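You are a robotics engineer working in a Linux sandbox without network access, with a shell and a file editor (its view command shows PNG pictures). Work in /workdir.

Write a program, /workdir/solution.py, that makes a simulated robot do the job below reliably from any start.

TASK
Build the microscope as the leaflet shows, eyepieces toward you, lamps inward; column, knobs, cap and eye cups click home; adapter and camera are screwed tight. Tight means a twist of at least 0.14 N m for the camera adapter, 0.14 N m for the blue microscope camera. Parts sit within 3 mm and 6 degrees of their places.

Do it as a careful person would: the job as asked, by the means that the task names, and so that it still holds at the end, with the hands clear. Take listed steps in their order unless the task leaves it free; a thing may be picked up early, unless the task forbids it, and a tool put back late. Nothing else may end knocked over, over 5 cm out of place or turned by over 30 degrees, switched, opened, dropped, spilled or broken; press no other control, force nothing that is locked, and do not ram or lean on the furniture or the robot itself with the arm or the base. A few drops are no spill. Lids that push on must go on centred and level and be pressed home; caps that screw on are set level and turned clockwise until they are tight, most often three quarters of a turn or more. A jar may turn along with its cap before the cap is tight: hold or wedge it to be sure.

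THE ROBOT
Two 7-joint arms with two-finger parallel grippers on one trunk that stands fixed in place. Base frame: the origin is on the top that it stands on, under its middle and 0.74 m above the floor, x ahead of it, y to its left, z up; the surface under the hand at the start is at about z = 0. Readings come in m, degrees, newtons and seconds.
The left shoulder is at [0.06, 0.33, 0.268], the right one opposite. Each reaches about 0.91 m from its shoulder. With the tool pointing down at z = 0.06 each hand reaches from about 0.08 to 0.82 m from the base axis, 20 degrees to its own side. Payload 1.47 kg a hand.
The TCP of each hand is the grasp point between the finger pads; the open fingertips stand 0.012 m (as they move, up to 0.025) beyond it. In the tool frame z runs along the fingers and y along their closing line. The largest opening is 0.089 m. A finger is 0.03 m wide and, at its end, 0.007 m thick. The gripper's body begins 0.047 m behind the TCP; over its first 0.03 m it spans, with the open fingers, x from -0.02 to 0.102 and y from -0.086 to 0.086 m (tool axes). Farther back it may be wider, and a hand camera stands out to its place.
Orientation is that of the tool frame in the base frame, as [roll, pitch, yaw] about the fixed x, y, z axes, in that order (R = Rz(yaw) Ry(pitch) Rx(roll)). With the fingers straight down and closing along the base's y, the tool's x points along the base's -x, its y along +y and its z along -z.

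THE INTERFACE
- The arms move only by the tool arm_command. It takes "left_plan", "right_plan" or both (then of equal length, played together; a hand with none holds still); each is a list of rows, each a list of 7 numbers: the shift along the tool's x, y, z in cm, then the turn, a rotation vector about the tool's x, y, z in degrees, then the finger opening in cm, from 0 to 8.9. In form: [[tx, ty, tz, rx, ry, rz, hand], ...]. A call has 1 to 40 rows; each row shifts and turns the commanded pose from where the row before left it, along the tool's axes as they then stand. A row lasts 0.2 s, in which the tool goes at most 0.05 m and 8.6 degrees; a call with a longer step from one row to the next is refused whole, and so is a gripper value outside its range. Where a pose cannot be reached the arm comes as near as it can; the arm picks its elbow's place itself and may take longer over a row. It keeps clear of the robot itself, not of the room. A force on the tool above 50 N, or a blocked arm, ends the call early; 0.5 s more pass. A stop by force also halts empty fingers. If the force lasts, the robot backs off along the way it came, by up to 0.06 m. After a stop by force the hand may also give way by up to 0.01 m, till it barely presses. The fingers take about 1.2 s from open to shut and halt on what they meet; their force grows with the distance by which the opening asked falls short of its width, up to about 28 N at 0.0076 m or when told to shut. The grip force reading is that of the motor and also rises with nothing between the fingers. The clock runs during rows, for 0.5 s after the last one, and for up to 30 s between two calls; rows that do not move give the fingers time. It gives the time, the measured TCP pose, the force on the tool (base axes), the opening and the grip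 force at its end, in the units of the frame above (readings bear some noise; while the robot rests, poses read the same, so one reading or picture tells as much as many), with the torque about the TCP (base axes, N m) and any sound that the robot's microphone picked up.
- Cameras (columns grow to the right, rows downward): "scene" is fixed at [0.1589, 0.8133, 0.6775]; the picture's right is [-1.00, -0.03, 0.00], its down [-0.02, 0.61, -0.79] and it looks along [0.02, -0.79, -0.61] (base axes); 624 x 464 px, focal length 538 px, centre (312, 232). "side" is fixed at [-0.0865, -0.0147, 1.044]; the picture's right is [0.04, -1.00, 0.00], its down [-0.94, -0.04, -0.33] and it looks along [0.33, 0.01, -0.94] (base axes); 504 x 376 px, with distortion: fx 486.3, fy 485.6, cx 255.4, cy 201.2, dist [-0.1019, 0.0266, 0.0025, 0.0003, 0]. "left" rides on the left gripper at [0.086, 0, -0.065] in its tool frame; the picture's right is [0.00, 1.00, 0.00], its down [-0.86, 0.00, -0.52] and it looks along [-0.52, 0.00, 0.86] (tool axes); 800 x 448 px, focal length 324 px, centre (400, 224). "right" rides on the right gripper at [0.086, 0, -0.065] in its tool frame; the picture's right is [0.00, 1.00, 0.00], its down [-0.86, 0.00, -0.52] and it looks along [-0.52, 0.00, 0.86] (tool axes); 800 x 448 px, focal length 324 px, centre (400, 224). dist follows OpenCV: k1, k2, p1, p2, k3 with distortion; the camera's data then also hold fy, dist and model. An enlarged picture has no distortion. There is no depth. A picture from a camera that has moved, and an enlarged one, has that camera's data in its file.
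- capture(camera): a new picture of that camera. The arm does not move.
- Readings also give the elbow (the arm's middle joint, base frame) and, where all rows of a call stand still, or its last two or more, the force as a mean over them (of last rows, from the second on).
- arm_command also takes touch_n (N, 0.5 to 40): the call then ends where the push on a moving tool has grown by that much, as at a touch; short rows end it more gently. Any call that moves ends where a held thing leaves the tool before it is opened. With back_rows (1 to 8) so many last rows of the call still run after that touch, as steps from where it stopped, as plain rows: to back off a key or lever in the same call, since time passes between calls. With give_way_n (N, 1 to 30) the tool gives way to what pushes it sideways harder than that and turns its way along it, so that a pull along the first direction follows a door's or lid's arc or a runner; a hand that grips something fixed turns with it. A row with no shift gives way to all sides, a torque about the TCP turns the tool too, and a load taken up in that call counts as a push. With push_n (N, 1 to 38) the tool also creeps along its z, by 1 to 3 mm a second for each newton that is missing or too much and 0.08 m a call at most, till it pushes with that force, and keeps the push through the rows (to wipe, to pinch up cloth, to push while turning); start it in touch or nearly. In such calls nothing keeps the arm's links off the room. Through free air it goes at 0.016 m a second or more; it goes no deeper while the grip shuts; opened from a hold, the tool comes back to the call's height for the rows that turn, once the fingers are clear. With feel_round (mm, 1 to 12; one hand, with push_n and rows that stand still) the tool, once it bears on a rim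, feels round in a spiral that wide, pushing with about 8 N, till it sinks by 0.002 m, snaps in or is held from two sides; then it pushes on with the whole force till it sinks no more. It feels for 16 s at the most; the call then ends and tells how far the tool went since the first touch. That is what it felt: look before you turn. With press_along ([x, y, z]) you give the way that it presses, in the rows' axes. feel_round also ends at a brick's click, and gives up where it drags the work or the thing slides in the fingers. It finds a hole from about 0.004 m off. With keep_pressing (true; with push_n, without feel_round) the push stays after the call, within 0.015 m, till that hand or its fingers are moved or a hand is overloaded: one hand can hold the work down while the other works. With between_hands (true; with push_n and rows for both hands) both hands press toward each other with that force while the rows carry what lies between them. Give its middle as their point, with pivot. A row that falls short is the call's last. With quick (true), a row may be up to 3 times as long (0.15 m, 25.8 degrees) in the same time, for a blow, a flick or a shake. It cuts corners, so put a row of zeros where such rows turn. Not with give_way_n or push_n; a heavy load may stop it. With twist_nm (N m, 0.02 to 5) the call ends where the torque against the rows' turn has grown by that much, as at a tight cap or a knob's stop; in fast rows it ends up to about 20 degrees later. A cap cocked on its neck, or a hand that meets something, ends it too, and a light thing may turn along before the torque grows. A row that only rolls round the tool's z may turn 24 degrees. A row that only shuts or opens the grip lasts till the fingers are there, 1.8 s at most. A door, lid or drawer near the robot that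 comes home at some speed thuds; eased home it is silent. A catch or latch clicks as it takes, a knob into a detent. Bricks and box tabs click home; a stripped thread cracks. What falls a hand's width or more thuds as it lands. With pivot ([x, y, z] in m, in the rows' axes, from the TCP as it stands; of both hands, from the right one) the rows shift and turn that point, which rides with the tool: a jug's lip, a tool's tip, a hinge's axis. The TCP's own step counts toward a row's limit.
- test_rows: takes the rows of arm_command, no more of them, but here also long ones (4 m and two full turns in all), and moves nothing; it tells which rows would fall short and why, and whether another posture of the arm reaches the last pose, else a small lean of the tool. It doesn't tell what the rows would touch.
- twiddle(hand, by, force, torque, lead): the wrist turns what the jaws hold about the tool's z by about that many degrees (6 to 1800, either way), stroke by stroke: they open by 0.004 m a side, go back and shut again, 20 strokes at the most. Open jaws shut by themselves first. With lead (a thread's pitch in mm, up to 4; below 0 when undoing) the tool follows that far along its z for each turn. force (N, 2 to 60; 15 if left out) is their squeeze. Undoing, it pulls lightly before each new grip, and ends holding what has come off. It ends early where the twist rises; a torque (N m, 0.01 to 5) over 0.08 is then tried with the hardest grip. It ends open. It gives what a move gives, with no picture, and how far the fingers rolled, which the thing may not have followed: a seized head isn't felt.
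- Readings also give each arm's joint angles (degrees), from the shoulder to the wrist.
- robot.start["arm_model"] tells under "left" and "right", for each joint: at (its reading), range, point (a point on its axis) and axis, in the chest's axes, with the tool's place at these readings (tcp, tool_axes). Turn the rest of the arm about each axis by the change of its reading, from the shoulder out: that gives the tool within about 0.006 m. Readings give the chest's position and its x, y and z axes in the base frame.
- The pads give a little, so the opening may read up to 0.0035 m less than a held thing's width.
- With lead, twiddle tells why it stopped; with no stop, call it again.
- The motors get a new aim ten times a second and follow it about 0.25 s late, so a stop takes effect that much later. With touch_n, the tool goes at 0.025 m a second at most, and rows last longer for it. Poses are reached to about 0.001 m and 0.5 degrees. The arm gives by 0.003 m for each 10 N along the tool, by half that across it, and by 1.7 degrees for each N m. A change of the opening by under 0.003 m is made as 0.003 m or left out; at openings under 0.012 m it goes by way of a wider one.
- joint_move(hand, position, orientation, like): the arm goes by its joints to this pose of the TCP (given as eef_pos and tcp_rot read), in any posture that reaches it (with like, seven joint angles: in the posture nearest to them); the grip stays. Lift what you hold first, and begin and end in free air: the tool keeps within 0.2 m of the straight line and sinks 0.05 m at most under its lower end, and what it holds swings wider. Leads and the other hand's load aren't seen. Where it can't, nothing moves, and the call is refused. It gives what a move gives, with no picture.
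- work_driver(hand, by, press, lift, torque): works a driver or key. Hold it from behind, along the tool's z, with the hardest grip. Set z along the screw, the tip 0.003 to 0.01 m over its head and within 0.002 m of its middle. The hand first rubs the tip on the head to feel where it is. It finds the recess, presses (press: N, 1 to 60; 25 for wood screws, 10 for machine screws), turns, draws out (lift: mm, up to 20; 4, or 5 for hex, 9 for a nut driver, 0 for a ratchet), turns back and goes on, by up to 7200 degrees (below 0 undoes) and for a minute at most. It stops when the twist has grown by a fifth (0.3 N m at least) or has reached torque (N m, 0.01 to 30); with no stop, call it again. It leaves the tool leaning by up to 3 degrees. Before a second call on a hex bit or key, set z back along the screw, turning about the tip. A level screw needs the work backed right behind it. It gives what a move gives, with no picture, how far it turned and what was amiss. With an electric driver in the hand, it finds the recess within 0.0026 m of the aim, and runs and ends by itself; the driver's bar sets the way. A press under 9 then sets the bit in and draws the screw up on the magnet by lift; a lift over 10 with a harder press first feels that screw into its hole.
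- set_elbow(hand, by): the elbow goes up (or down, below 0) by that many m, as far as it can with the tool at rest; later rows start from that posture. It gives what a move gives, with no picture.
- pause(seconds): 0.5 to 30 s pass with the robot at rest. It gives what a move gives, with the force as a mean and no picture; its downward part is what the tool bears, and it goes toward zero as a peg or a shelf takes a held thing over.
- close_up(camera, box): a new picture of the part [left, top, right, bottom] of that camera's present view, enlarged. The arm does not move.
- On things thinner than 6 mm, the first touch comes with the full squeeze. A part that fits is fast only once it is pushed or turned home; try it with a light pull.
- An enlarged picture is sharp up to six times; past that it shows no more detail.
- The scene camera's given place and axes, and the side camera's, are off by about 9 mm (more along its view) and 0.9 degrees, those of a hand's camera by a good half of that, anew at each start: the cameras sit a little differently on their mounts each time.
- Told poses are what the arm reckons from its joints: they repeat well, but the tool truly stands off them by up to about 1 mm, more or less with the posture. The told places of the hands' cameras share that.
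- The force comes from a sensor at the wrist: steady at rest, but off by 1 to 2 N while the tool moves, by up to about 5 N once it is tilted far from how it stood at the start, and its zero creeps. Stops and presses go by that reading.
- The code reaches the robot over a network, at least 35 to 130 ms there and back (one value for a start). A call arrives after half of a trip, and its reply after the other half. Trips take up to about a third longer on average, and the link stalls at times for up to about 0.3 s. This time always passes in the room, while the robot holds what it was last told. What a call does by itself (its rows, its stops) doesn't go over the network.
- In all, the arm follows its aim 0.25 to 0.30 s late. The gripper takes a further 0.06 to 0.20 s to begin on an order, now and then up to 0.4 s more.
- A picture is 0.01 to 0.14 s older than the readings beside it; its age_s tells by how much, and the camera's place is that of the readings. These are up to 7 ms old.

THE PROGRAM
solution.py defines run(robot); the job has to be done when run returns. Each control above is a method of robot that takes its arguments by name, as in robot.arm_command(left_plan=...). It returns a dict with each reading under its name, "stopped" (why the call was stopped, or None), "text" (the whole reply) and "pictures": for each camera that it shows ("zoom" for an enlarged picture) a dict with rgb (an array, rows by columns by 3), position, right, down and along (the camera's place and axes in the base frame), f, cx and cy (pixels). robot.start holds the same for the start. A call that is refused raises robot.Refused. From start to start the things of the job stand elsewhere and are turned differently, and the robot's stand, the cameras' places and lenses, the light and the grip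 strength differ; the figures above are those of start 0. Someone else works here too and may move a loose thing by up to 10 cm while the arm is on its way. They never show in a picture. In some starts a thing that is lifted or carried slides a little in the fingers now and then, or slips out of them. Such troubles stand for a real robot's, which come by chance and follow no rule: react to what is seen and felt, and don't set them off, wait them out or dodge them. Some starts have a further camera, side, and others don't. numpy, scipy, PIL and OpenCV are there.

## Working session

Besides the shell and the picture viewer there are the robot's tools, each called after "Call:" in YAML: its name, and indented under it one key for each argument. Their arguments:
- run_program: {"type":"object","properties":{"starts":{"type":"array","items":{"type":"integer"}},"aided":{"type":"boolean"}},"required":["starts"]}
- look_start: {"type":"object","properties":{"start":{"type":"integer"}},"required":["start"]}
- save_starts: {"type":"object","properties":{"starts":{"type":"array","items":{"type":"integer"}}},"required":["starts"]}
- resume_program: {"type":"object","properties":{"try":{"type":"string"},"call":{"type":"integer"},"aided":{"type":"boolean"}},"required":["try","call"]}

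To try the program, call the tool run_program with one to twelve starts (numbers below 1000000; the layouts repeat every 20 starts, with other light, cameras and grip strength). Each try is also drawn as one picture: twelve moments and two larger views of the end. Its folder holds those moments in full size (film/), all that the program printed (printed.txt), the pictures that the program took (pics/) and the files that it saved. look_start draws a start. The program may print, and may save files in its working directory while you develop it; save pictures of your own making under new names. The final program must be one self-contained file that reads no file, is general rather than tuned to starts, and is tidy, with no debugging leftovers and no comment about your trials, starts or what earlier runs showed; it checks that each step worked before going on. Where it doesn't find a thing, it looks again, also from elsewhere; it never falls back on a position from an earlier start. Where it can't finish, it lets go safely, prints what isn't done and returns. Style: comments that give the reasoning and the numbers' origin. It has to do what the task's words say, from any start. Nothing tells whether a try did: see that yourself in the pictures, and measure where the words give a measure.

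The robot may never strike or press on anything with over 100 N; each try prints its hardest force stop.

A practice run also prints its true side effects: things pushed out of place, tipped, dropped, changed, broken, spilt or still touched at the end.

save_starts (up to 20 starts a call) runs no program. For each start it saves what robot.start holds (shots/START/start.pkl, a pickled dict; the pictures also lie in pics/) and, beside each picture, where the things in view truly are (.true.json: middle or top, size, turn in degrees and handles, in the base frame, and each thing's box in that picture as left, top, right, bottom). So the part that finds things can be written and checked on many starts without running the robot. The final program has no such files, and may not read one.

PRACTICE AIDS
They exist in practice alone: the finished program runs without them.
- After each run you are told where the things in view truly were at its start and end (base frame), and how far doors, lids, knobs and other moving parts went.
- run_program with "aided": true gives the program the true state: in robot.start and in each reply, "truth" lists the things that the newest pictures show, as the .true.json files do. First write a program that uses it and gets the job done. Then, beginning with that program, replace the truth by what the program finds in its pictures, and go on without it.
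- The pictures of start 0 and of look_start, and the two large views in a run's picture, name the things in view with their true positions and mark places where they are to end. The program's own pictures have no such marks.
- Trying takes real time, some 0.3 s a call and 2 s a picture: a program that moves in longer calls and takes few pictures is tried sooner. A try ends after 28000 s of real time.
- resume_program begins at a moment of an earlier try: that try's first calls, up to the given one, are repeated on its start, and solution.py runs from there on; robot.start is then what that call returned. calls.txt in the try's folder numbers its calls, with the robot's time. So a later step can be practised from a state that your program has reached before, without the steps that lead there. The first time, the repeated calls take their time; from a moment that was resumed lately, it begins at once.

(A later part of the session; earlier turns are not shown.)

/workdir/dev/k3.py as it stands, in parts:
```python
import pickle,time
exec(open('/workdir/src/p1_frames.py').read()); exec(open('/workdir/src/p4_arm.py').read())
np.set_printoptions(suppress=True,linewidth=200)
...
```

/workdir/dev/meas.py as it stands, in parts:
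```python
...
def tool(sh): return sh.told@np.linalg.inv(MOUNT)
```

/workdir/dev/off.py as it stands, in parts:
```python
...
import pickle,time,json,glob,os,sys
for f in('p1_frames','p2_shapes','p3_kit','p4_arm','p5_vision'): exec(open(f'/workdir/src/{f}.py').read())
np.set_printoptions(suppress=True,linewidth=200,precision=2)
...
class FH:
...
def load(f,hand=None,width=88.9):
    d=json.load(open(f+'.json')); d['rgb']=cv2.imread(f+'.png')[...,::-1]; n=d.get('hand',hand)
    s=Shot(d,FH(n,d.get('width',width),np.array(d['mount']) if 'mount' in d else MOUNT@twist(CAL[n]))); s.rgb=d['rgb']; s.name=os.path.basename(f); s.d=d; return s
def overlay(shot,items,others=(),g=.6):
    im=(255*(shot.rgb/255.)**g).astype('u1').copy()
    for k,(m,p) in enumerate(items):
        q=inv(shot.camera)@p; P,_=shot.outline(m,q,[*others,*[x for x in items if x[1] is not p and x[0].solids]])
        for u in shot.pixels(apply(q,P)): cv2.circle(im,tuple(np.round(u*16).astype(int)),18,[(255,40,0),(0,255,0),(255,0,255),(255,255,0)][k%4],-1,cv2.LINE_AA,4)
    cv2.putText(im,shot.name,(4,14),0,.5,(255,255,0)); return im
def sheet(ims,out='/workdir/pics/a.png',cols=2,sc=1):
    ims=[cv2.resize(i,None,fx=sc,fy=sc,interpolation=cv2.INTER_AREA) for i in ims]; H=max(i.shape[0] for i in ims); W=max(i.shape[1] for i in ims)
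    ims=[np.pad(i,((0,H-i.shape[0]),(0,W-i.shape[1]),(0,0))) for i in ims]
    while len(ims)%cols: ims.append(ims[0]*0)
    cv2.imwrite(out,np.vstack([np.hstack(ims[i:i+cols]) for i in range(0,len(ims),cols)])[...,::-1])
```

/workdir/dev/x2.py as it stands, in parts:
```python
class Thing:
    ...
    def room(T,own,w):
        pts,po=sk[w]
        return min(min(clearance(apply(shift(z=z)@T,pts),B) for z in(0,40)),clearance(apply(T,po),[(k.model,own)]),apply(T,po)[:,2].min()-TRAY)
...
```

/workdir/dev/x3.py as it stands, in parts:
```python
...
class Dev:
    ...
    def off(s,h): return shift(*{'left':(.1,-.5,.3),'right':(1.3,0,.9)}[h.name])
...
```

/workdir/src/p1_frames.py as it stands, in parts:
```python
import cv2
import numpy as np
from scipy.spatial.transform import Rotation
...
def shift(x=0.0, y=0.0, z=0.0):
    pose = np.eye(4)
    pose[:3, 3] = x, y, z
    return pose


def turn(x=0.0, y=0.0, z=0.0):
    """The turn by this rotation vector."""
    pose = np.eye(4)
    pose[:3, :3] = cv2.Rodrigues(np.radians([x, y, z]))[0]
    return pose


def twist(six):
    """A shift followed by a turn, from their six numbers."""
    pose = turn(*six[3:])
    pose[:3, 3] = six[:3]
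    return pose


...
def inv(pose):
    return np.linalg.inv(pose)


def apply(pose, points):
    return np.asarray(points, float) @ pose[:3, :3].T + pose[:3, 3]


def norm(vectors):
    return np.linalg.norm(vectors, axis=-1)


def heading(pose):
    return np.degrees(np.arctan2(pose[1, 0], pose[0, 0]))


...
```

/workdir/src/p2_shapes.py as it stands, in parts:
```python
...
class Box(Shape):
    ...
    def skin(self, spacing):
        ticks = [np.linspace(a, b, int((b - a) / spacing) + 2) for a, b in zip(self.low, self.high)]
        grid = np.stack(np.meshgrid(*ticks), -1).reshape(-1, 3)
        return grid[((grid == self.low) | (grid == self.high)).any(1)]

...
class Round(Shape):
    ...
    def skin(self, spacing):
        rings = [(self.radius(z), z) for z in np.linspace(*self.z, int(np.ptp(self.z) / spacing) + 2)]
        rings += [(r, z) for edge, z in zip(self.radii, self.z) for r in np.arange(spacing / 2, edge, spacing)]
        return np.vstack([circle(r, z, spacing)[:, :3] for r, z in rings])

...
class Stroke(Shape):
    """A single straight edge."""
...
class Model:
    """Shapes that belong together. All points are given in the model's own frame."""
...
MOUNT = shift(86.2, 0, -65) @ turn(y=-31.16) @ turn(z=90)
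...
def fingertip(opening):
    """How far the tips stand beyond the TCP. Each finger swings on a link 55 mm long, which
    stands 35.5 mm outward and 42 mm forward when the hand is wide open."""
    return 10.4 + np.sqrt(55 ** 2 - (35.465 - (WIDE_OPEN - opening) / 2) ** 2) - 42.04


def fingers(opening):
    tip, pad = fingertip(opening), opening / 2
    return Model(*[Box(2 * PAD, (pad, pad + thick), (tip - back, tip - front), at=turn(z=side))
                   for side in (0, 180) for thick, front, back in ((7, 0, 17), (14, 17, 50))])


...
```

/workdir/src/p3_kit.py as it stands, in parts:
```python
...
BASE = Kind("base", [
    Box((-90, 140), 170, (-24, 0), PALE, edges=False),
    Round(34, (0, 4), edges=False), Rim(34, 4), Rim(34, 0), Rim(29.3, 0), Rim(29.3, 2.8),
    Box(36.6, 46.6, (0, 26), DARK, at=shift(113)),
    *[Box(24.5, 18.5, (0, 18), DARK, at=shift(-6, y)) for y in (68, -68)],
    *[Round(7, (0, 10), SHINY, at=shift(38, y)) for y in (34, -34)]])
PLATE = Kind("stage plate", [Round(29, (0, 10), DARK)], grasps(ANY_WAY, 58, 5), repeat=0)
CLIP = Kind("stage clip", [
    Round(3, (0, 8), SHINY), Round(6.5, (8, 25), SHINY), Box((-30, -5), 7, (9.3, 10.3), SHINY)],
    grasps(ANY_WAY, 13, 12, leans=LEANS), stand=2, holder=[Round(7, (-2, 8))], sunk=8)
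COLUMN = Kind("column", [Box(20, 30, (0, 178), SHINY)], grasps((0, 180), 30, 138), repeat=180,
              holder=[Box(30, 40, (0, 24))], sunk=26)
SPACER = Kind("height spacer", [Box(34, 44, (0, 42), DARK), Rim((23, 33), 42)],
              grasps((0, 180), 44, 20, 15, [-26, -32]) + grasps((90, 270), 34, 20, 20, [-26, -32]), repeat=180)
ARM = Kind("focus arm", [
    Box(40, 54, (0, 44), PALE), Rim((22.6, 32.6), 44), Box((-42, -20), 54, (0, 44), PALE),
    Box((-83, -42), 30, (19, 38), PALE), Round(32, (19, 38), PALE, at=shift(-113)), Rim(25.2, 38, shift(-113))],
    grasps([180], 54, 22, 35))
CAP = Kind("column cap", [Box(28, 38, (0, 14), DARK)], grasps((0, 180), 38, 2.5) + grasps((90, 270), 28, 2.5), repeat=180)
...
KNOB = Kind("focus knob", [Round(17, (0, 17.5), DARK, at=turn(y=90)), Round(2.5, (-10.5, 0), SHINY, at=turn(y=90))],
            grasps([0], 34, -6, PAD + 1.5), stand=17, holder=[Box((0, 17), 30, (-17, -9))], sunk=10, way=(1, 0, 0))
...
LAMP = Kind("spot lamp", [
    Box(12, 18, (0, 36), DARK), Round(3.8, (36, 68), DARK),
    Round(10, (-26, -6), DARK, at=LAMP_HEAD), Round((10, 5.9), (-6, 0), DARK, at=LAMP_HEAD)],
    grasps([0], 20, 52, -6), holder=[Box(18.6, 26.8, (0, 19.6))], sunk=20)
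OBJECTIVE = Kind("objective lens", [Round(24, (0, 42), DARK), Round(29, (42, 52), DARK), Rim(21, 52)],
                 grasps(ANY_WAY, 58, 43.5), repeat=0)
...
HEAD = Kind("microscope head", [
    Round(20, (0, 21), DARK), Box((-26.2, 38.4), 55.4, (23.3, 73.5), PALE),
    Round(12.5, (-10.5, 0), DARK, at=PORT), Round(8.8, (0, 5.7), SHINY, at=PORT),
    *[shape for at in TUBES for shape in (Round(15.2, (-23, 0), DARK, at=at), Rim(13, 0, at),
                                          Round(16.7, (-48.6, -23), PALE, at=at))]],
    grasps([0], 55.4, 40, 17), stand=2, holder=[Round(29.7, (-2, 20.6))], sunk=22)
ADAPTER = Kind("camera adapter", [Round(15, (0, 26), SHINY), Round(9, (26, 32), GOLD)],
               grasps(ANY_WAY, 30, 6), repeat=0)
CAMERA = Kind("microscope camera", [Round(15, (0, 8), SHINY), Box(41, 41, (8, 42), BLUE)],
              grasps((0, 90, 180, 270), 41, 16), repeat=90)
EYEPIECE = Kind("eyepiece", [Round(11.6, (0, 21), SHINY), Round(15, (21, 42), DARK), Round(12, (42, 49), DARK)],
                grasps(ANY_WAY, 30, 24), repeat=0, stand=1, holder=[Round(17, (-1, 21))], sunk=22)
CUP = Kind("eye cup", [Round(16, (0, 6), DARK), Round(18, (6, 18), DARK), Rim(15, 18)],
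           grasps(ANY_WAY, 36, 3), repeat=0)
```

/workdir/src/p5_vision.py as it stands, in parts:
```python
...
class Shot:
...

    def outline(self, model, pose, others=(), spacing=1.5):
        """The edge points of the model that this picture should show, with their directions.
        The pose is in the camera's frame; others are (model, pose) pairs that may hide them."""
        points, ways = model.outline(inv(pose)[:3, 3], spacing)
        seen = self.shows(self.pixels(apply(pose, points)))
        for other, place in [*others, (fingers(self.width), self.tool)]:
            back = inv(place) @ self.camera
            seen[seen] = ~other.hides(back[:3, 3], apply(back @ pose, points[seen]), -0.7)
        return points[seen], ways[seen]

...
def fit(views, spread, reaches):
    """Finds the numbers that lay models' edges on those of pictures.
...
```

```bash
cd /workdir; ls runs/008_start0 runs/012_start0 runs/013_start0 runs/005_start0 | grep png | tr '\n' ' '; cat dev/t1.py | head -30; grep -v '^      #' runs/013_start0/printed.txt | cut -c1-170 | sed -n '/obj/,$p' | tail -60
```

```text
film.png v00.png v00_0.png v00_1.png v01.png v01_0.png v01_1.png v02.png v02_0.png v02_1.png v03.png v03_0.png v03_1.png v04.png v04_0.png v04_1.png v04_2.png v04_3.png v04_4.png v05.png v05_0.png v05_1.png v05_2.png v05_3.png v05_4.png v06.png v06_0.png v06_1.png v06_2.png v06_3.png v06_4.png v07.png v07_0.png v07_1.png v07_2.png v07_3.png v07_4.png v07_5.png v07_6.png v08.png v08_0.png v08_1.png v08_2.png v08_3.png v08_4.png v08_5.png v08_6.png v09.png v09_0.png v09_1.png v09_2.png v09_3.png v09_4.png v09_5.png v09_6.png v10.png v10_0.png v10_1.png v10_2.png v10_3.png v10_4.png v10_5.png v10_6.png clip1_a.png clip1_b.png clip1_c.png clip1_d.png clip1_e.png clip2_a.png clip2_b.png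 clip2_c.png clip2_d.png clip2_e.png column_a.png column_b.png column_c.png column_d.png column_e.png film.png plate_a.png plate_b.png plate_c.png plate_d.png plate_e.png arm_a.png arm_b.png arm_c.png arm_d.png arm_e.png cap_a.png cap_b.png cap_c.png cap_d.png cap_e.png film.png head_a.png head_b.png head_c.png head_d.png knobA_a.png knobA_b.png knobA_c.png knobA_d.png knobA_e.png knobB_a.png knobB_b.png knobB_c.png knobB_d.png knobB_e.png lamp1_a.png lamp1_b.png lamp1_c.png lamp1_d.png lamp1_e.png lamp2_a.png lamp2_b.png lamp2_c.png lamp2_d.png lamp2_e.png obj_a.png obj_b.png obj_c.png obj_d.png obj_e.png spacer_a.png spacer_b.png spacer_c.png spacer_d.png spacer_e.png adapter_a.png adapter_b.png adapter_c.png adapter_d.png adapter_e.png adapter_s0.png adapter_s1.png adapter_s2.png adapter_t.png camera_a.png camera_b.png camera_c.png camera_d.png camera_e.png camera_s0.png camera_s1.png camera_s2.png camera_t.png cap_a.png cap_b.png cap_c.png cap_d.png cap_e.png film.png head_a.png head_b.png head_c.png head_d.png head_e.png knobA_a.png knobA_b.png knobA_c.png knobA_d.png knobA_e.png knobB_a.png knobB_b.png knobB_c.png knobB_d.png knobB_e.png lamp1_a.png lamp1_b.png lamp1_c.png lamp1_d.png lamp1_e.png lamp2_a.png lamp2_b.png lamp2_c.png lamp2_d.png lamp2_e.png obj_a.png obj_b.png obj_c.png obj_d.png obj_e.png exec(open('/workdir/dev/off.py').read())
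_a=np.arctan2(.5174,.8557); M0=np.array([[0,1,0],[-np.cos(_a),0,-np.sin(_a)],[-np.sin(_a),0,np.cos(_a)]]).T; print(np.abs(M0-MOUNT[:3,:3]).max())
d='/workdir/runs/008_start0/'
COL=Model(Box(20,30,(0,176),SHINY,edges=False),*[Stroke((x,y,0),(x,y,176)) for x in(10,-10) for y in(15,-15)],Rim((18,28),178))
ims=[]
for n,m,p,sp in(('plate_a',PLATE.model,shift(199,269,4),(3,3,1,.01,.01,.01)),('plate_b',PLATE.model,shift(199,269,4),(3,3,1,.01,.01,.01)),('plate_d',BASE.model,shift(260,90,24),(3,3,1,.01,.01,1)),('clip1_d',BASE.model,shift(260,90,24),(3,3,1,.01,.01,1)),('clip2_d',BASE.model,shift(260,90,24),(3,3,1,.01,.01,1)),('column_d',BASE.model,shift(260,90,24),(3,3,1,.01,.01,1)),
   ('clip1_a',CLIP.on_tray,shift(215,335,6),(3,3,1,.01,.01,3)),('clip1_b',CLIP.on_tray,shift(215,335,6),(3,3,1,.01,.01,3)),('clip2_a',CLIP.on_tray,shift(215,390,6),(3,3,1,.01,.01,3)),('column_a',COL,shift(370,402,4),(3,3,1,1,1,1)),('column_b',COL,shift(370,402,4),(3,3,1,1,1,1)),('column_e',COL,shift(373,90,24),(3,3,1,1,1,1))):
    s=load(d+n); t=time.time(); q,met=refine(m,p,[s],sp); print(n,untwist(q),round(met,2),apply(q,(0,0,178)) if m is COL else '',round(time.time()-t,2)); ims.append(overlay(s,[(m,q)]))
sheet(ims,cols=3,sc=.66)
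213 swung 40 0 0 0.2 t 566.9 p d[ 1.12  0.61  0.47 -0.1  -0.    0.1 ] F [-0.4  0.4  0. ] M [-0.05, -0.04, 0.02] w 43.7 0.1 q [ 41. -10.   3. 150.   1.  40.  43.]
218 adapter at t 572.6 p d[ 0.12  0.01  0.15 -0.1   0.    0.  ] F [-0.3  0.3  0.2] M [-0.04, -0.03, 0.01] w 43.7 0.2 q [ 40.   3.   4. 152.  -1.  25.  44.]
220 adapter shut t 574.3 p d[ 0.14 -0.09  0.09 -0.1   0.    0.  ] F [-0.2  0.2  0.2] M [-0.04, -0.03, 0.02] w 30.1 28.5 q [ 40.   3.   4. 152.  -1.  25.  44.]
221 adapter lifted t 575.7 p d[-0.06  0.81 -0.01 -0.1   0.    0.  ] F [-0.2  0.4 -0.4] M [-0.06, -0.03, 0.01] w 30.1 27.3 q [ 40.   1.   4. 152.  -0.  26.  44.]
224 swung 40 0 0 0.3 t 581.0 p d[ 1.24 -0.29  0.89 -0.1   0.1   0.1 ] F [-0.3  0.3 -0.3] M [-0.04, -0.05, 0.02] w 30.1 28.0 q [ 52.  -0.  10. 111.   0.  69.  62.]
228 adapter wound t 586.4 p d[ 0.5   0.88 32.19 -0.14 -0.01 -0.1 ] F [-0.2  0.4 -0.4] M [-0.06, -0.02, 0.01] w 30.1 27.8 q [  49.    0.   14.  111.    0.   69. -168.]
231 adapter touched t 590.7 p d[ 0.    0.58  7.29  0.1  -0.35 -0.2 ] F [0.1 0.4 1. ] M [-0.08, -0.01, 0.02] w 30.1 28.1 q [  48.    0.   14.  114.   -0.   65. -167.]
233 adapter turned 0 0 t 593.1 p d[  0.8    0.63   6.68   0.32  -0.18 -45.4 ] F [-0.3 -1.3  6.8] M [-0.17, 0.01, 0.02] w 30.1 27.7 q [  48.    0.   14.  115.   -0.   65. 
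234 adapter turned 0 1 t 595.5 p d[  1.2    0.33   6.78   0.35  -0.19 -90.3 ] F [ 0.  -1.   5.1] M [-0.09, 0.01, 0.02] w 30.1 27.9 q [ 48.   0.  15. 115.  -0.  65. -77.]
235 adapter turned 0 2 t 597.7 p d[   0.9    -0.17    6.78    0.56    0.09 -135.2 ] F [ 0.6 -0.8  5.1] M [-0.11, -0.02, 0.02] w 30.1 28.0 q [ 47.   0.  15. 115.  -0.  65.
236 adapter turned 0 3 t 600.0 p d[  1.3    0.63   6.78  -0.08  -0.34 179.9 ] F [ 0.2 -1.1  5.3] M [-0.14, -0.02, 0.02] w 30.1 27.5 q [ 47.   1.  15. 114.  -0.  65.  12.]
237 adapter turned 0 4 t 602.2 p d[  1.3    0.83   6.68  -0.4   -0.06 134.6 ] F [ 1.4 -0.4  4.4] M [-0.07, -0.07, 0.0] w 30.1 27.9 q [ 46.   1.  16. 114.  -1.  65.  58.]
238 adapter turned 0 5 t 604.5 p d[ 1.4   0.53  6.68  0.14 -0.32 89.8 ] F [ 0.3 -0.9  5.2] M [-0.13, -0.02, 0.03] w 30.1 27.3 q [ 46.   0.  16. 114.  -0.  65. 102.]
242 adapter regrip t 611.9 p d[ 0.2  -0.07  3.11 -0.21 -0.09  0.  ] F [-0.4  0.3  0.1] M [-0.02, -0.06, 0.01] w 0.0 22.8 q [  42.    1.   20.  115.   -0.   64. -167.]
243 adapter turned 1 0 t 614.1 p d[  0.5    1.43   2.11   0.28  -0.09 -45.2 ] F [-0.5  1.   5.3] M [-0.09, -0.04, 0.03] w 0.0 22.4 q [  42.    1.   20.  115.   -0.   64. 
244 adapter turned 1 1 t 616.4 p d[  0.5    0.73   1.91   0.55   0.05 -90.1 ] F [-0.6  0.9  6.1] M [-0.08, -0.06, 0.03] w 0.0 22.0 q [ 42.   1.  21. 115.  -0.  64. -77.]
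245 adapter turned 1 2 t 618.6 p d[   0.3     0.83    1.91    0.04    0.12 -135.3 ] F [0.4 1.4 5.7] M [-0.04, -0.09, 0.0] w 0.0 22.6 q [ 42.   1.  21. 115.  -0.  64. -32.
246 adapter turned 1 3 t 620.9 p d[  0.4    0.93   2.01  -0.18  -0.46 179.8 ] F [-0.9  0.2  6.8] M [-0.09, -0.05, 0.01] w 0.0 22.5 q [ 42.   1.  21. 115.  -0.  64.  13.]
247 adapter turned 1 4 t 623.1 p d[  0.3    0.43   2.01   0.06  -0.11 134.8 ] F [-0.4  1.4  5.7] M [-0.05, -0.07, 0.03] w 0.0 22.3 q [ 42.   1.  21. 115.  -0.  64.  58.]
248 adapter turned 1 5 t 625.4 p d[-0.3   0.53  1.91  0.34 -0.08 89.8 ] F [-0.8  1.2  6.2] M [-0.02, -0.05, 0.02] w 0.0 22.3 q [ 41.   1.  21. 115.   0.  64. 102.]
252 adapter regrip t 632.7 p d[ 0.9  -0.62  1.71  0.21  0.09  0.1 ] F [-0.2 -0.9  7.5] M [-0.1, -0.06, 0.02] w 0.0 21.8 q [  37.    1.   25.  115.   -0.   64. -168.]
253 adapter turned 2 0 t 635.0 p d[ -0.7    0.78   1.91  -0.04  -0.14 -45.2 ] F [-0.8  0.1  6.9] M [-0.08, -0.03, 0.04] w 0.0 22.0 q [  38.    1.   25.  115.   -0.   64. 
254 adapter turned 2 1 t 636.1 p d[ -0.2    0.38   2.11   0.    -0.   -53.8 ] F [-0.2  0.1  3.8] M [-0.05, -0.04, -0.01] w 0.0 22.6 q [  38.    1.   25.  115.   -0.   64.
256 adapter more t 637.7 p d[ -0.3    0.08   2.14  -0.1   -0.04 -54.6 ] F [-0.1  0.9  3.6] M [-0.03, -0.05, 0.02] w 0.0 22.7 q [  38.    1.   25.  115.   -0.   64. -113.]
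257 adapter more t 639.2 p d[ -0.4   -0.02   2.14  -0.1   -0.04 -55.7 ] F [0.  1.  3.5] M [-0.02, -0.03, 0.02] w 0.0 22.1 q [  38.    1.   25.  115.   -0.   64. -112.]
258 adapter more t 640.7 p d[ -0.5    0.18   2.14  -0.14   0.06 -56.8 ] F [0.  1.1 3.6] M [-0.06, -0.03, 0.02] w 0.0 22.2 q [  38.    1.   25.  115.   -0.   64. -111.]
259 adapter eased t 642.2 p d[ -0.8    0.48   2.94  -0.23   0.01 -53.9 ] F [-0.2  0.4 -0.1] M [-0.06, -0.02, 0.01] w 0.0 22.8 q [  38.    1.   25.  115.   -0.   65. -113.
260 adapter open t 643.2 p d[ -0.7    0.68   4.14   0.16   0.15 176.5 ] F [-0.3  0.3  0.1] M [-0.04, -0.04, 0.0] w 10.1 0.0 q [  38.    1.   25.  114.   -0.   65. -114.]
===== camera after call 262
microscope camera -> left cost 0.40 clear 20.0 15.3 lean 0 yaw 0 0 [65. 48.  0. 77.  0. 55. 65.] [ 47. -30.   0. 138.   0.  72.  47.]
263 swung 0 0 None 0.3 t 648.9 p d[ 0.36  0.48  0.54 -0.   -0.2  -0.2 ] F [-0.3  0.3  0.2] M [-0.04, -0.04, 0.01] w 10.1 0.2 q [ -2. -19.  -2. 108.  -1.  91.  -4.]
266 swung 0 0 0 0.3 t 655.5 p d[-0.15 -0.19 -0.4  -0.1   0.2   0.1 ] F [ 0.   0.2 -0.1] M [-0.04, -0.01, 0.01] w 55.3 0.1 q [64. 43.  1. 74. -0. 63. 65.]
272 camera at t 662.7 p d[-0.05 -0.48 -0.76  0.2  -0.3   0.1 ] F [0.5 0.1 0.3] M [-0.02, 0.07, 0.02] w 55.3 0.1 q [65. 49.  0. 76. -1. 55. 66.]
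274 camera shut t 664.9 p d[-0.03 -0.63 -0.46  0.2  -0.4   0.1 ] F [ 0.3 -0.1  0.1] M [0.01, 0.03, 0.01] w 42.0 27.1 q [65. 49.  0. 76. -1. 55. 66.]
275 camera lifted t 666.3 p d[-0.33  0.07  0.34 -0.3   0.1   0.1 ] F [ 0.3  0.1 -1.1] M [-0.02, 0.04, 0.0] w 42.0 27.3 q [64. 48.  1. 77. -0. 55. 65.]
277 swung 40 0 None 0.3 t 670.4 p d[ 0.07 -0.23 -0.16 -0.    0.1   0.1 ] F [ 0.4  0.1 -0.9] M [-0.01, 0.05, 0.01] w 42.0 27.0 q [ 48. -30.  -0. 133.   0.  77.  48.]
281 camera wound t 674.0 p d[ 0.23  0.1  32.24 -0.14  0.04 -0.1 ] F [ 0.1  0.1 -1.1] M [-0.02, 0.0, 0.01] w 42.0 27.2 q [ 21. -32.  20. 133.  11.  78. 157.]
284 camera touched t 680.8 p d[ 0.23  0.6  -7.06 -0.02 -0.36 -0.1 ] F [ 0.3  0.2 -1. ] M [-0.04, 0.05, 0.0] w 42.0 27.5 q [ 21. -32.  22. 139.  12.  72. 156.]
286 camera turned 0 0 t 683.2 p d[  0.38   0.2  -18.84  -0.26  -0.35 -45.4 ] F [-1.8  0.3  6. ] M [0.04, 0.18, 0.02] w 42.0 27.2 q [ 30. -30.  15. 141.   8.  69. 115.]
287 camera turned 0 1 t 685.5 p d[ -0.32  -0.2  -18.84  -0.38  -0.59 -90.3 ] F [-1.6  0.   5.3] M [-0.02, 0.15, 0.02] w 42.0 27.7 q [ 38. -30.   8. 141.   4.  68.  74.]
288 camera turned 0 2 t 687.7 p d[   0.38    0.1   -18.94   -0.     -0.64 -135.4 ] F [-1.  -0.5  4.1] M [-0.02, 0.09, 0.03] w 42.0 26.7 q [ 46. -29.   1. 141.   1.  68.  
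289 camera turned 0 3 t 690.0 p d[ -0.32   0.1  -19.04  -0.07   1.05 179.8 ] F [-1.  -1.2  3.8] M [0.07, 0.13, 0.02] w 42.0 27.4 q [ 54. -30.  -6. 141.  -3.  68. -10.]
290 camera turned 0 4 t 692.2 p d[ -0.22   0.1  -19.14  -0.84   0.53 134.7 ] F [-1.3 -0.6  5.8] M [0.05, 0.12, 0.01] w 42.0 27.2 q [ 62. -31. -13. 141.  -7.  68. -51.]
291 camera turned 0 5 t 694.5 p d[ -0.62   0.2  -19.24  -0.54   0.14  89.6 ] F [-1.6  0.   5.6] M [0.01, 0.09, 0.02] w 42.0 27.6 q [ 71. -32. -20. 141. -11.  69. -92.]
295 camera regrip t 702.6 p d[ -0.82   0.2  -21.54  -0.17  -0.1   -0.1 ] F [-1.  -1.8  0.4] M [-0.03, 0.12, 0.02] w 42.0 27.8 q [ 15. -33.  27. 141.  16.  70. 153.]
296 camera turned 1 0 t 704.9 p d[  0.18  -0.1  -23.64  -0.36  -0.36 -44.9 ] F [-2.6 -0.5  6.1] M [-0.09, 0.18, 0.03] w 42.0 26.9 q [ 24. -31.  20. 142.  11.  68. 113.]
297 camera turned 1 1 t 707.2 p d[ -1.02   0.4  -23.44  -0.27  -0.62 -90.  ] F [-3.5 -0.1  6.7] M [-0.06, 0.27, 0.04] w 42.0 27.1 q [ 33. -30.  13. 142.   7.  68.  71.]
298 camera turned 1 2 t 709.4 p d[  -0.92    0.5   -23.24   -0.15   -0.2  -135.1 ] F [-3.3  0.5  5.2] M [0.03, 0.24, 0.04] w 42.0 27.7 q [ 41. -29.   6. 142.   3.  68.  3
299 camera turned 1 3 t 711.7 p d[ -0.62   0.4  -23.14  -0.02   0.35 179.9 ] F [-3.   1.2  5.5] M [0.1, 0.2, 0.04] w 42.0 27.0 q [ 49. -29.  -2. 142.  -1.  68. -12.]
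300 camera turned 1 4 t 713.9 p d[  0.08   1.   -23.64  -0.29   0.22 135.  ] F [-2.3  1.2  6.7] M [0.19, 0.12, 0.03] w 42.0 27.4 q [ 57. -30.  -8. 142.  -4.  68. -53.]
301 camera turned 1 5 t 716.2 p d[  0.18   1.   -23.74  -0.35  -0.02  89.9 ] F [-1.9  0.7  5.1] M [0.01, 0.14, 0.01] w 42.0 27.5 q [ 66. -31. -16. 142.  -8.  68. -94.]
305 camera regrip t 724.7 p d[  0.07   0.5  -26.54  -0.45  -0.03  -0.1 ] F [-1.6 -1.4  0.2] M [0.0, 0.13, 0.01] w 42.0 27.3 q [ 10. -35.  32. 141.  19.  70. 150.]
306 camera turned 2 0 t 727.0 p d[ -0.23   0.1  -28.94  -0.68  -0.3  -45.2 ] F [-2.9 -0.9  6.1] M [-0.08, 0.19, 0.05] w 42.0 27.0 q [ 19. -32.  24. 142.  14.  68. 110.]
307 camera turned 2 1 t 729.3 p d[ -0.43   0.3  -28.54  -0.22  -0.4  -90.  ] F [-3.2  0.1  4.8] M [-0.02, 0.16, 0.06] w 42.0 27.4 q [ 28. -30.  16. 142.   9.  67.  69.]
308 camera turned 2 2 t 731.5 p d[  -0.53    0.5   -28.64   -0.36   -0.69 -135.1 ] F [-3.6  0.4  5.9] M [0.04, 0.21, 0.04] w 42.0 27.5 q [ 37. -30.   9. 142.   5.  67.  2
309 camera turned 2 3 t 733.8 p d[ -0.53   0.2  -28.54  -0.4    0.68 179.9 ] F [-2.9  0.8  4.6] M [0.08, 0.18, 0.04] w 42.0 27.7 q [ 45. -29.   2. 142.   1.  66. -13.]
310 camera turned 2 4 t 736.1 p d[ -0.23   0.2  -28.84  -0.29   0.22 135.1 ] F [-3.1  1.8  6.4] M [0.11, 0.15, 0.04] w 42.0 27.3 q [ 53. -29.  -5. 142.  -3.  66. -55.]
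311 camera turned 2 5 t 738.3 p d[  0.07   0.2  -29.14  -0.38  -0.13  89.9 ] F [-2.1  1.2  6.3] M [0.11, 0.11, 0.03] w 42.0 27.3 q [ 62. -30. -12. 142.  -7.  67. -96.]
315 camera regrip t 746.6 p d[ -0.13   0.4  -31.44  -0.34  -0.2    0.2 ] F [-2.2 -0.3  3.3] M [-0.03, 0.11, 0.04] w 42.0 27.5 q [  6. -36.  34. 142.  21.  70. 149.]
317 camera open t 749.2 p d[ -0.03   0.7  -31.84  -0.42   0.24 120.7 ] F [0.2 0.1 0.3] M [-0.02, 0.03, 0.01] w 70.0 0.1 q [  6. -36.  34. 142.  21.  70. 149.]
```

```bash
cd /workdir; python3 - <<'E'
import re
s=open('src/p5_vision.py').read()
s=s.replace("""        for other, place in [*others, (fingers(self.width), self.tool)]:
""","""        for other, place in [*others, (fingers(self.width), self.tool)] if model.solids else ():
""")
open('src/p5_vision.py','w').write(s)
E
cat > dev/t2.py <<'E'
exec(open('/workdir/dev/off.py').read())
import itertools
def finger_edges(w):
    tip,pad=fingertip(w),w/2; o=[]
    for s in(1,-1):
        o+=[Stroke((15.55,s*(pad+7.05),tip-3),(15.55,s*(pad+7.05),tip-16)),Stroke((14.95,s*(pad+2),tip-.6),(14.95,s*(pad+6),tip-.6)),
            Stroke((-12,s*pad,tip-PZ),(12,s*pad,tip-PZ)),Stroke((-15.25,s*pad,tip-5),(-15.25,s*pad,tip-32))]
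    return Model(*o)
PZ=float(sys.argv[1])
ims=[]
for st in(0,1,3,8,14,18):
  for h in 'lr':
    F=[load(f'/workdir/runs/015_start{st}/{h}f{i}') for i in range(3)]; C=[load(f'/workdir/runs/015_start{st}/{h}c{i}') for i in range(3)]
    H=FH(F[0].hand.name,0,MOUNT)
    for s in F+C: s.hand=H
    t=time.time(); R=[]
    for o in [(0,0,0)]+list(itertools.product((-3,3),(-3,3),(-6,6))):
        V=[(s,finger_edges(s.width),lambda n,o=o:inv(MOUNT@shift(*o)@twist(n)),()) for s in F]
        n,met=fit(V,(5,5,8,.3,.3,.3),(5,3,2,1,.5)); n[:3]+=o; R.append((met,n))
    met,n=max(R,key=lambda r:r[0]); print(st,h,n,np.array([r[0] for r in R]),round(time.time()-t,1))
    H.mount=MOUNT@twist(n)
    if h=='l':
        V=[(s,finger_edges(s.width),lambda m:inv(MOUNT@twist(n+m[:6])),()) for s in F]+[(s,BASE.model,lambda m,s=s:inv(s.tool@MOUNT@twist(n+m[:6]))@shift(260,90,24)@twist(m[6:]),()) for s in C]
        m,met=fit(V,(2,2,2,1,1,1,5,5,2,.2,.2,2),(3,2,1,.5,.5)); print('     ',n+m[:6],m[6:],round(met,2))
        H.mount=MOUNT@twist(n+m[:6])
    if st in(1,14): ims+=[overlay(s,[(finger_edges(s.width),s.tool)]) for s in F]
sheet(ims,cols=3,sc=.66)
E
python3 dev/t2.py 0
```

```text
0 l [-0.67 -1.45  8.58  0.18 -0.03  0.06] [1.   1.   1.   0.59 1.   0.44 0.32 0.25 1.  ] 0.2
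      [-0.48 -0.99  8.39  0.46 -0.12  0.07] [ 0.16 -0.55  0.06 -0.1  -0.01 -0.01] 0.93
0 r [ 5.06 -4.05  5.85  0.16 -0.34 -0.22] [0.51 0.37 0.35 0.34 0.34 0.98 0.98 0.52 0.98] 0.2
1 l [ 4.27 -0.83 -0.94  0.21  0.36  0.21] [0.99 0.16 0.23 0.17 0.17 0.99 0.99 0.99 0.99] 0.2
      [ 3.97 -0.65 -1.    0.31  0.49  0.19] [ 0.52  0.04 -0.68 -0.05 -0.    0.03] 0.88
1 r [ 1.26  5.6   0.11  0.09  0.12 -0.4 ] [0.99 0.31 0.39 0.3  0.3  0.99 0.99 0.99 0.99] 0.2
3 l [ 0.42 -0.47  8.71  0.17  0.05  0.25] [1.   0.34 1.   0.27 1.   0.27 1.   1.   1.  ] 0.3
      [ 0.67 -0.36  8.66  0.24 -0.07  0.29] [ 1.45  0.48 -0.19 -0.   -0.05  0.  ] 0.91
3 r [-0.06  0.31  4.72  0.17 -0.34  0.  ] [0.97 0.22 0.97 0.97 0.97 0.36 0.97 0.36 0.97] 0.2
8 l [-1.35 -2.05  4.86  0.13 -0.19  0.56] [0.99 0.99 0.99 0.99 0.99 0.27 0.29 0.24 0.99] 0.2
      [-0.13 -1.25  4.61  0.55 -0.72  0.84] [ 0.52  0.14 -0.74 -0.06  0.01  0.15] 0.87
8 r [ -2.34   2.8  -10.77   0.15   0.03  -0.22] [0.97 0.97 0.39 0.97 0.97 0.27 0.39 0.33 0.36] 0.3
14 l [-6.31  1.13  9.44  0.11  0.31  0.56] [0.35 0.36 1.   0.36 1.   0.27 0.26 0.24 0.26] 0.4
      [-5.95  0.89  9.51 -0.04  0.15  0.65] [ 0.08 -0.43 -0.31 -0.05 -0.06  0.46] 0.8
14 r [-0.58  5.11  2.12  0.06 -0.18  0.1 ] [0.99 0.99 0.99 0.99 0.99 0.32 0.26 0.34 0.99] 0.4
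18 l [-2.64  2.6  -5.17  0.17 -0.1  -0.03] [1.   1.   1.   1.   1.   0.34 0.29 0.27 0.31] 0.3
      [-2.32  3.32 -5.43  0.57 -0.24  0.  ] [ 0.63 -0.35  0.27 -0.02  0.   -0.  ] 0.91
18 r [-2.42  0.21  3.85  0.22 -0.   -0.01] [0.99 0.99 0.99 0.99 0.99 0.32 0.24 0.32 0.36] 0.3
```

View /workdir/pics/a.png

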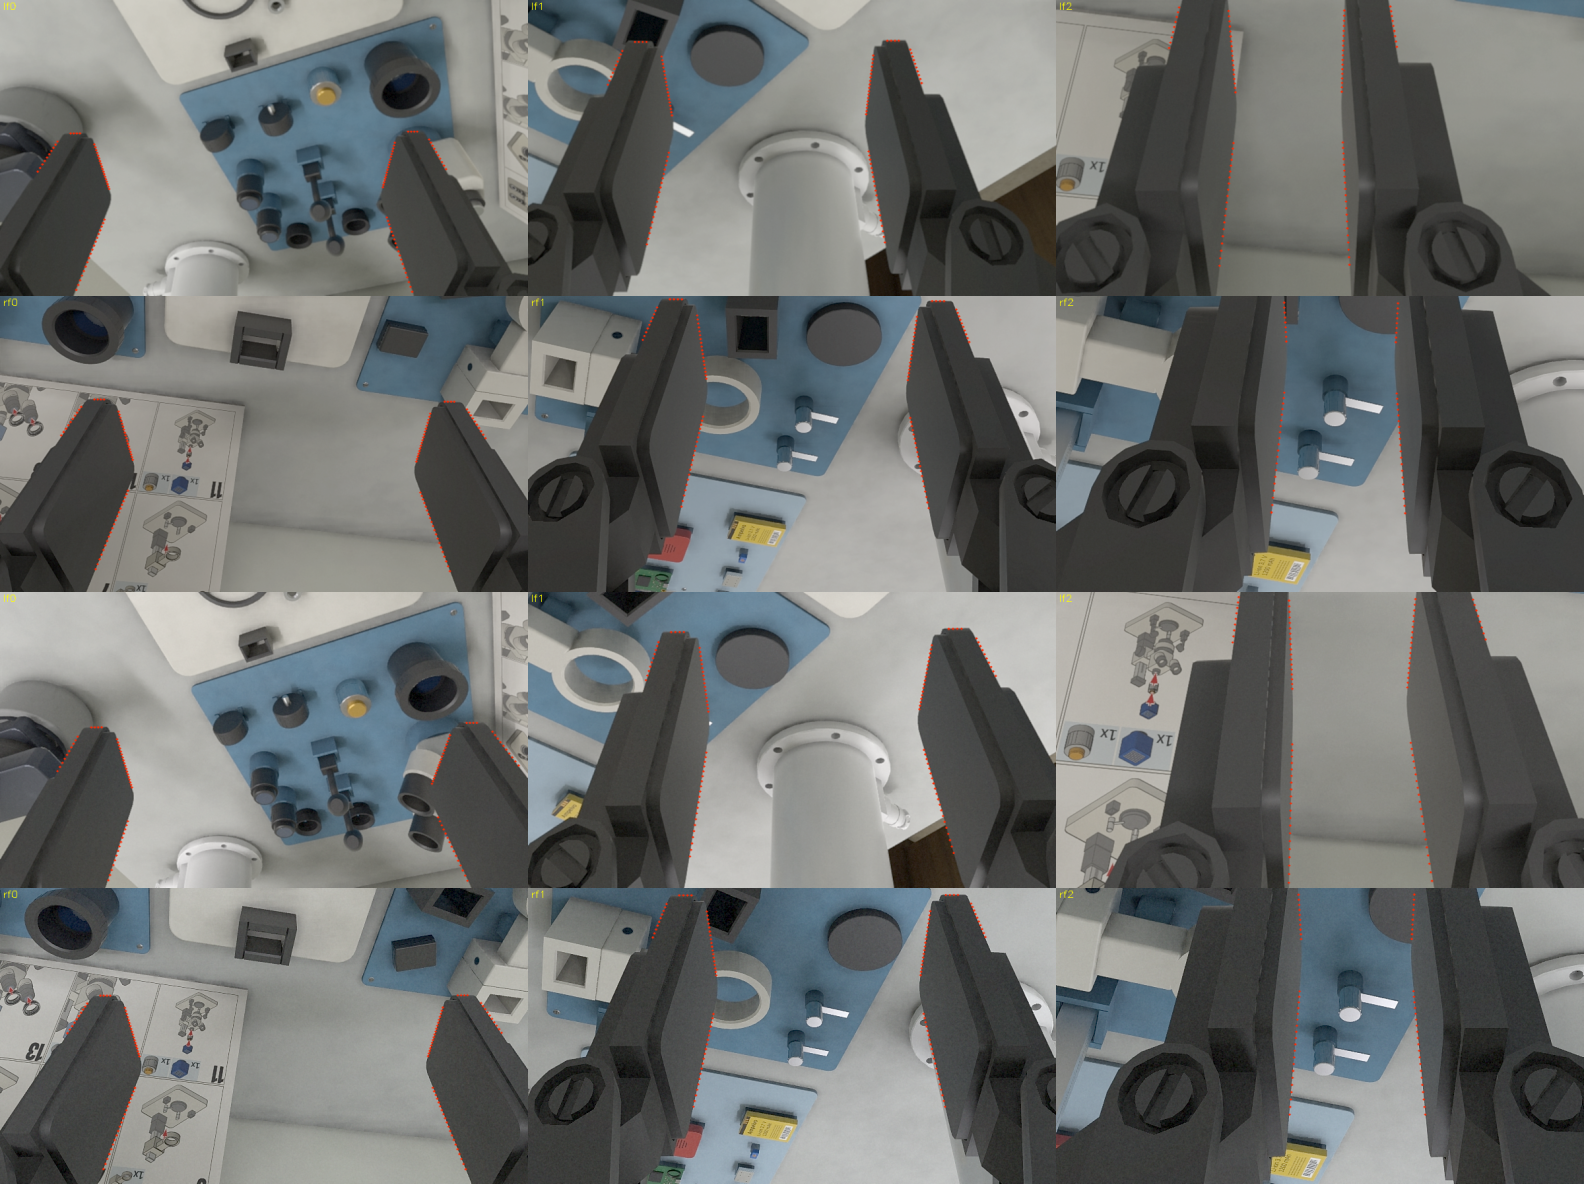

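```bash
cd /workdir; cat > src/p6_search.py <<'E'


def finger_edges(opening):
    """Each finger's outline as the camera sees it: its back, its tip, and its pad's end and far side."""
    tip, pad = fingertip(opening), opening / 2
    strokes = [((15.55, pad + 7.05, tip - 3), (15.55, pad + 7.05, tip - 16)),
               ((14.95, pad + 2, tip - 0.6), (14.95, pad + 6, tip - 0.6)),
               ((-12, pad, tip), (12, pad, tip)),
               ((-15.25, pad, tip - 5), (-15.25, pad, tip - 32))]
    return Model(*[Stroke(*np.multiply(ends, (1, side, 1))) for ends in strokes for side in (1, -1)])


def measure_mount(finger_shots, base_shots, base):
    """Where the camera truly sits in the tool frame; it may be a centimetre off its told place.
    The fingers tell its place, and the base, seen from all round, tells which way it looks.
    Gives that pose and the share of the edges that were met."""
    def of_fingers(mount):
        return [(shot, finger_edges(shot.width), lambda numbers: inv(mount @ twist(numbers[:6])), ())
                for shot in finger_shots]

    guesses = [MOUNT @ shift(*offset) for offset in itertools.product((-5, 0, 5), (-5, 0, 5), (-8, 0, 8))]
    fits = [(guess, *fit(of_fingers(guess), (5, 5, 8, 0.3, 0.3, 0.3), (5, 3, 2, 1, 0.5))) for guess in guesses]
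    guess, numbers, _ = max(fits, key=lambda found: found[2])
    mount = guess @ twist(numbers)
    of_base = [(shot, BASE.model,
                lambda numbers, tool=shot.tool: inv(tool @ mount @ twist(numbers[:6])) @ base @ twist(numbers[6:]), ())
               for shot in base_shots]
    numbers, met = fit(of_fingers(mount) + of_base, (2, 2, 2, 1, 1, 1, 5, 5, 2, 0.2, 0.2, 2), (4, 3, 2, 1, 0.5, 0.5))
    return mount @ twist(numbers[:6]), met


class Plan:
    """Several shots laid over each other as level slices through the room. An edge stands out
    only in the slice at its true height, which tells tall things from flat ones and from print."""
    CELL = 1.5

    def __init__(self, shots, low, high):
        self.shots, self.low, self.slices = shots, np.array(low, float), {}
        self.size = tuple(int(side / self.CELL) for side in high - self.low)
        self.open = [~shot.cover(fingers(shot.width), shot.tool) for shot in shots]

    def slice(self, z):
        """The edges at height z, each as a vector at twice its angle (so that either side may be
        the darker one), and of length 1 where it's clear in all shots."""
        if z not in self.slices:
            total, count = 0, 0.3
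            grid = shift(*self.low, z) @ np.diag([self.CELL, self.CELL, 1, 1])
            for shot, clear in zip(self.shots, self.open):
                lens = np.c_[np.diag([shot.focal, shot.focal, 1])[:, :2], np.r_[shot.centre, 1]]
                warp = lens @ (inv(shot.camera) @ grid)[:3, [0, 1, 3]]
                image, seen = (cv2.warpPerspective(layer, warp, self.size, flags=cv2.INTER_LINEAR | cv2.WARP_INVERSE_MAP)
                               for layer in (shot.image, clear.astype(np.float32)))
                seen = cv2.erode(seen, np.ones((5, 5)))
                dx, dy = (cv2.Sobel(image, -1, *order, scale=1 / 8) for order in ((1, 0), (0, 1)))
                along = np.dstack([(dy * dy - dx * dx).sum(2), -2 * (dx * dy).sum(2)])
                total += along * (seen / ((dx * dx + dy * dy).sum(2) + 0.05 ** 2))[..., None]
                count += seen
            self.slices[z] = total / count[..., None]
        return self.slices[z]

    def places(self, kind, level, count):
        """The likeliest poses of a thing that stands upright with its origin at this level."""
        points, ways = kind.model.outline(np.array([0, 0, 1e4]), 2.0)
        points, ways = points[np.abs(ways[:, 2]) < 0.9], ways[np.abs(ways[:, 2]) < 0.9]
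        heights = 8 * np.round((points[:, 2] + level) / 8)   # shots 130 mm apart agree within a cell
        radius = norm(points[:, :2]).max()
        half = int(radius / self.CELL) + 1
        step = 360 / np.ceil(360 / np.clip(np.degrees(5 / radius), 4, 15))   # its rim moves 5 mm at most
        best, turns = np.full(self.size[::-1], -1.0), np.zeros(self.size[::-1])
        for yaw in np.arange(0, kind.repeat or 1, step):
            cells = np.round(apply(turn(z=yaw), points)[:, :2] / self.CELL).astype(int) + half
            angles = 2 * (np.arctan2(ways[:, 1], ways[:, 0]) + np.radians(yaw))
            score = 0
            for z in np.unique(heights):
                for layer, weights in zip(cv2.split(self.slice(z)), (np.cos(angles), np.sin(angles))):
                    kernel = np.zeros((2 * half + 1,) * 2, np.float32)
                    np.add.at(kernel, tuple(cells[heights == z].T[::-1]), weights[heights == z] / len(points))
                    score += cv2.filter2D(layer, -1, kernel, borderType=cv2.BORDER_CONSTANT)
            turns[score > best], best = yaw, np.maximum(best, score)
        peaks = np.argwhere((best == cv2.dilate(best, np.ones((9, 9)))) & (best > 0.05))
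        peaks = sorted(map(tuple, peaks), key=lambda cell: -best[cell])[:count]
        return [(shift(*(self.low + self.CELL * np.array(cell[::-1])), level) @ turn(z=turns[cell]),best[cell]) for cell in peaks]
E
python3 - <<'E'
s=open('/workdir/src/p5_vision.py').read()
s=s.replace('''    def outline(self, model, pose, others=(), spacing=1.5):''','''    def cover(self, model, pose):
        """The pixels that a thing at this pose covers."""
        mask = np.zeros(self.size[::-1], np.uint8)
        for shape in model.solids:
            pixels = self.pixels(apply(inv(self.camera) @ pose @ shape.at, shape.skin(8)))
            cv2.fillConvexPoly(mask, cv2.convexHull(np.round(pixels).astype(np.int32)), 1)
        return mask > 0

    def outline(self, model, pose, others=(), spacing=1.5):''')
open('/workdir/src/p5_vision.py','w').write(s)
s=open('/workdir/src/p1_frames.py').read()
s=s.replace("import cv2\n","import itertools\n\nimport cv2\n",1); open('/workdir/src/p1_frames.py','w').write(s)
s=open('/workdir/dev/off.py').read()
s=s.replace("'p5_vision')","'p5_vision','p6_search')"); open('/workdir/dev/off.py','w').write(s)
E
cat > dev/t3.py <<'E'
exec(open('/workdir/dev/off.py').read())
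def survey(st):
    S=[]
    for h in 'lr':
        F=[load(f'/workdir/runs/015_start{st}/{h}f{i}') for i in range(3)]; C=[load(f'/workdir/runs/015_start{st}/{h}c{i}') for i in range(3 if h=='l' else 2)]
        V=[load(f'/workdir/runs/015_start{st}/{h}s{i}') for i in range(3)]; H=FH(F[0].hand.name,0,MOUNT)
        for s in F+C+V: s.hand=H
        H.mount,met=measure_mount(F,C,shift(260,90,24)); S+=V
    return S
KINDS=[BASE,ARM,HEAD,OBJECTIVE,PLATE,COLUMN,SPACER,CAMERA,LAMP,EYEPIECE,CUP,ADAPTER,KNOB,CAP,CLIP]
if __name__=='__main__':
  for st in map(int,sys.argv[1:]):
    S=survey(st); P=Plan(S,(80,-420),(560,520))
    for k in KINDS:
        t=time.time(); c=P.places(k,24 if k is BASE else 4+k.stand,5); print('%-18s %.1f'%(k.name,time.time()-t),' | '.join('%4.0f %4.0f %3.0f %.2f'%(p[0,3],p[1,3],heading(p),s) for p,s in c))
E
python3 dev/t3.py 1 8
```

```text
base               10.3  260   92   0 0.69 |  290  315  -4 0.30 |  214  244  92 0.23 |  383  -48 -84 0.23 |  380   88 180 0.23
focus arm          9.7  402  315   0 0.53 |  376   92   0 0.41 |  202  243 -140 0.31 |  258  -21 -92 0.29 |  251  -21 -96 0.29
microscope head    20.5  390 -177   0 0.52 |  398 -160 -44 0.23 |  296  476  12 0.21 |  383 -106  12 0.20 |  304 -177 180 0.19
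objective lens     0.1  382  -48   0 0.71 |  287  310   0 0.66 |  264   90   0 0.51 |  374   93   0 0.40 |  368 -262   0 0.33
stage plate        0.2  210  249   0 0.68 |  258   88   0 0.60 |  287  315   0 0.59 |  386  -51   0 0.42 |  216 -298   0 0.41
column             0.8  264  460  90 0.57 |  370  402   0 0.53 |  426 -270   0 0.52 |  448 -272   0 0.47 |  260   -4  90 0.41
height spacer      0.9  282  238  11 0.58 |  374   92   0 0.52 |  364 -267 164 0.43 |  407  310   0 0.38 |  302 -284  98 0.34
microscope camera  0.5  376   90   0 0.62 |  360 -266  74 0.55 |  287  238  11 0.41 |  302 -280   0 0.40 |  290  316   0 0.40
spot lamp          4.4  272 -214  90 0.37 |  272 -148  90 0.34 |  317  480 -90 0.31 |  286  228 -79 0.29 |  502 -276 180 0.28
eyepiece           0.1  197 -147   0 0.51 |  198 -213   0 0.48 |  256  158   0 0.44 |  312  -46   0 0.42 |  281  240   0 0.41
eye cup            0.2  296 -282   0 0.72 |  216 -285   0 0.70 |  312  -48   0 0.48 |  198 -147   0 0.44 |  365  220   0 0.43
camera adapter     0.1  312  -48   0 0.62 |  299 -280   0 0.47 |  218 -284   0 0.43 |  383  -50   0 0.37 |  192 -148   0 0.36
focus knob         4.2  376   90 180 0.39 |  358   92   0 0.36 |  398   92   0 0.32 |  413  321   0 0.31 |  204  -16  84 0.31
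column cap         0.5  364  220   0 0.62 |  294 -284  13 0.45 |  302 -280 103 0.43 |  220 -286  51 0.41 |  372   92   0 0.39
stage clip         1.9  215  336   0 0.62 |  214  392   0 0.57 |  490 -196 -114 0.46 |  484  -72 -95 0.43 |  359   80 -95 0.43
base               11.5  260   90   0 0.70 |  290  315   4 0.28 |  394  -78  76 0.24 |  380   88 180 0.22 |  218  246  44 0.22
focus arm          12.0  402  316   0 0.51 |  374   88   0 0.41 |  203  243 -140 0.31 |  256  206  92 0.27 |  244  -22 -100 0.27
microscope head    21.0  389 -178   0 0.52 |  396 -162 -44 0.24 |  294  476  12 0.22 |  389 -240   0 0.20 |  431 -180 176 0.20
objective lens     0.1  388  -76   0 0.70 |  287  310   0 0.65 |  264   88   0 0.45 |  374   90   0 0.38 |  386 -274   0 0.37
stage plate        0.2  210  249   0 0.69 |  258   90   0 0.66 |  287  316   0 0.59 |  394  -82   0 0.42 |  302  226   0 0.39
column             0.7  263  460  90 0.56 |  374  402   0 0.48 |  332   -6  90 0.41 |  347  484  90 0.39 |  312  484  90 0.39
height spacer      0.9  298  225   0 0.57 |  372   92   0 0.54 |  390 -284   0 0.42 |  407  312   0 0.39 |  296 -288  98 0.31
microscope camera  0.5  376   93   0 0.59 |  388 -280   0 0.55 |  296 -284   0 0.40 |  290  314   0 0.39 |  302  226   0 0.38
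spot lamp          4.4  270 -216  90 0.36 |  270 -150  90 0.33 |  498   56 124 0.32 |  316  482 -101 0.31 |  296  216 -90 0.27
eyepiece           0.1  197 -148   0 0.50 |  196 -214   0 0.45 |  256  158   0 0.45 |  320  -74   0 0.41 |  296  230   0 0.39
eye cup            0.2  290 -285   0 0.71 |  202 -278   0 0.69 |  320  -74   0 0.54 |  254  158   0 0.45 |  254   22   0 0.41
camera adapter     0.0  320  -74   0 0.64 |  202 -276   0 0.43 |  293 -284   0 0.43 |  254  159   0 0.37 |  191  -69   0 0.34
focus knob         3.6  376   90 180 0.40 |  358   90   0 0.37 |  398   90   0 0.32 |  257  166 -96 0.31 |  305  232 -168 0.31
column cap         0.6  374  244  26 0.57 |  296 -286  77 0.42 |  202 -279  77 0.41 |  256   20  90 0.39 |  372  410   0 0.39
stage clip         1.6  214  336   0 0.62 |  214  392   0 0.61 |  466  -58 -95 0.44 |  359  110  95 0.44 |  467 -141 -95 0.42
```

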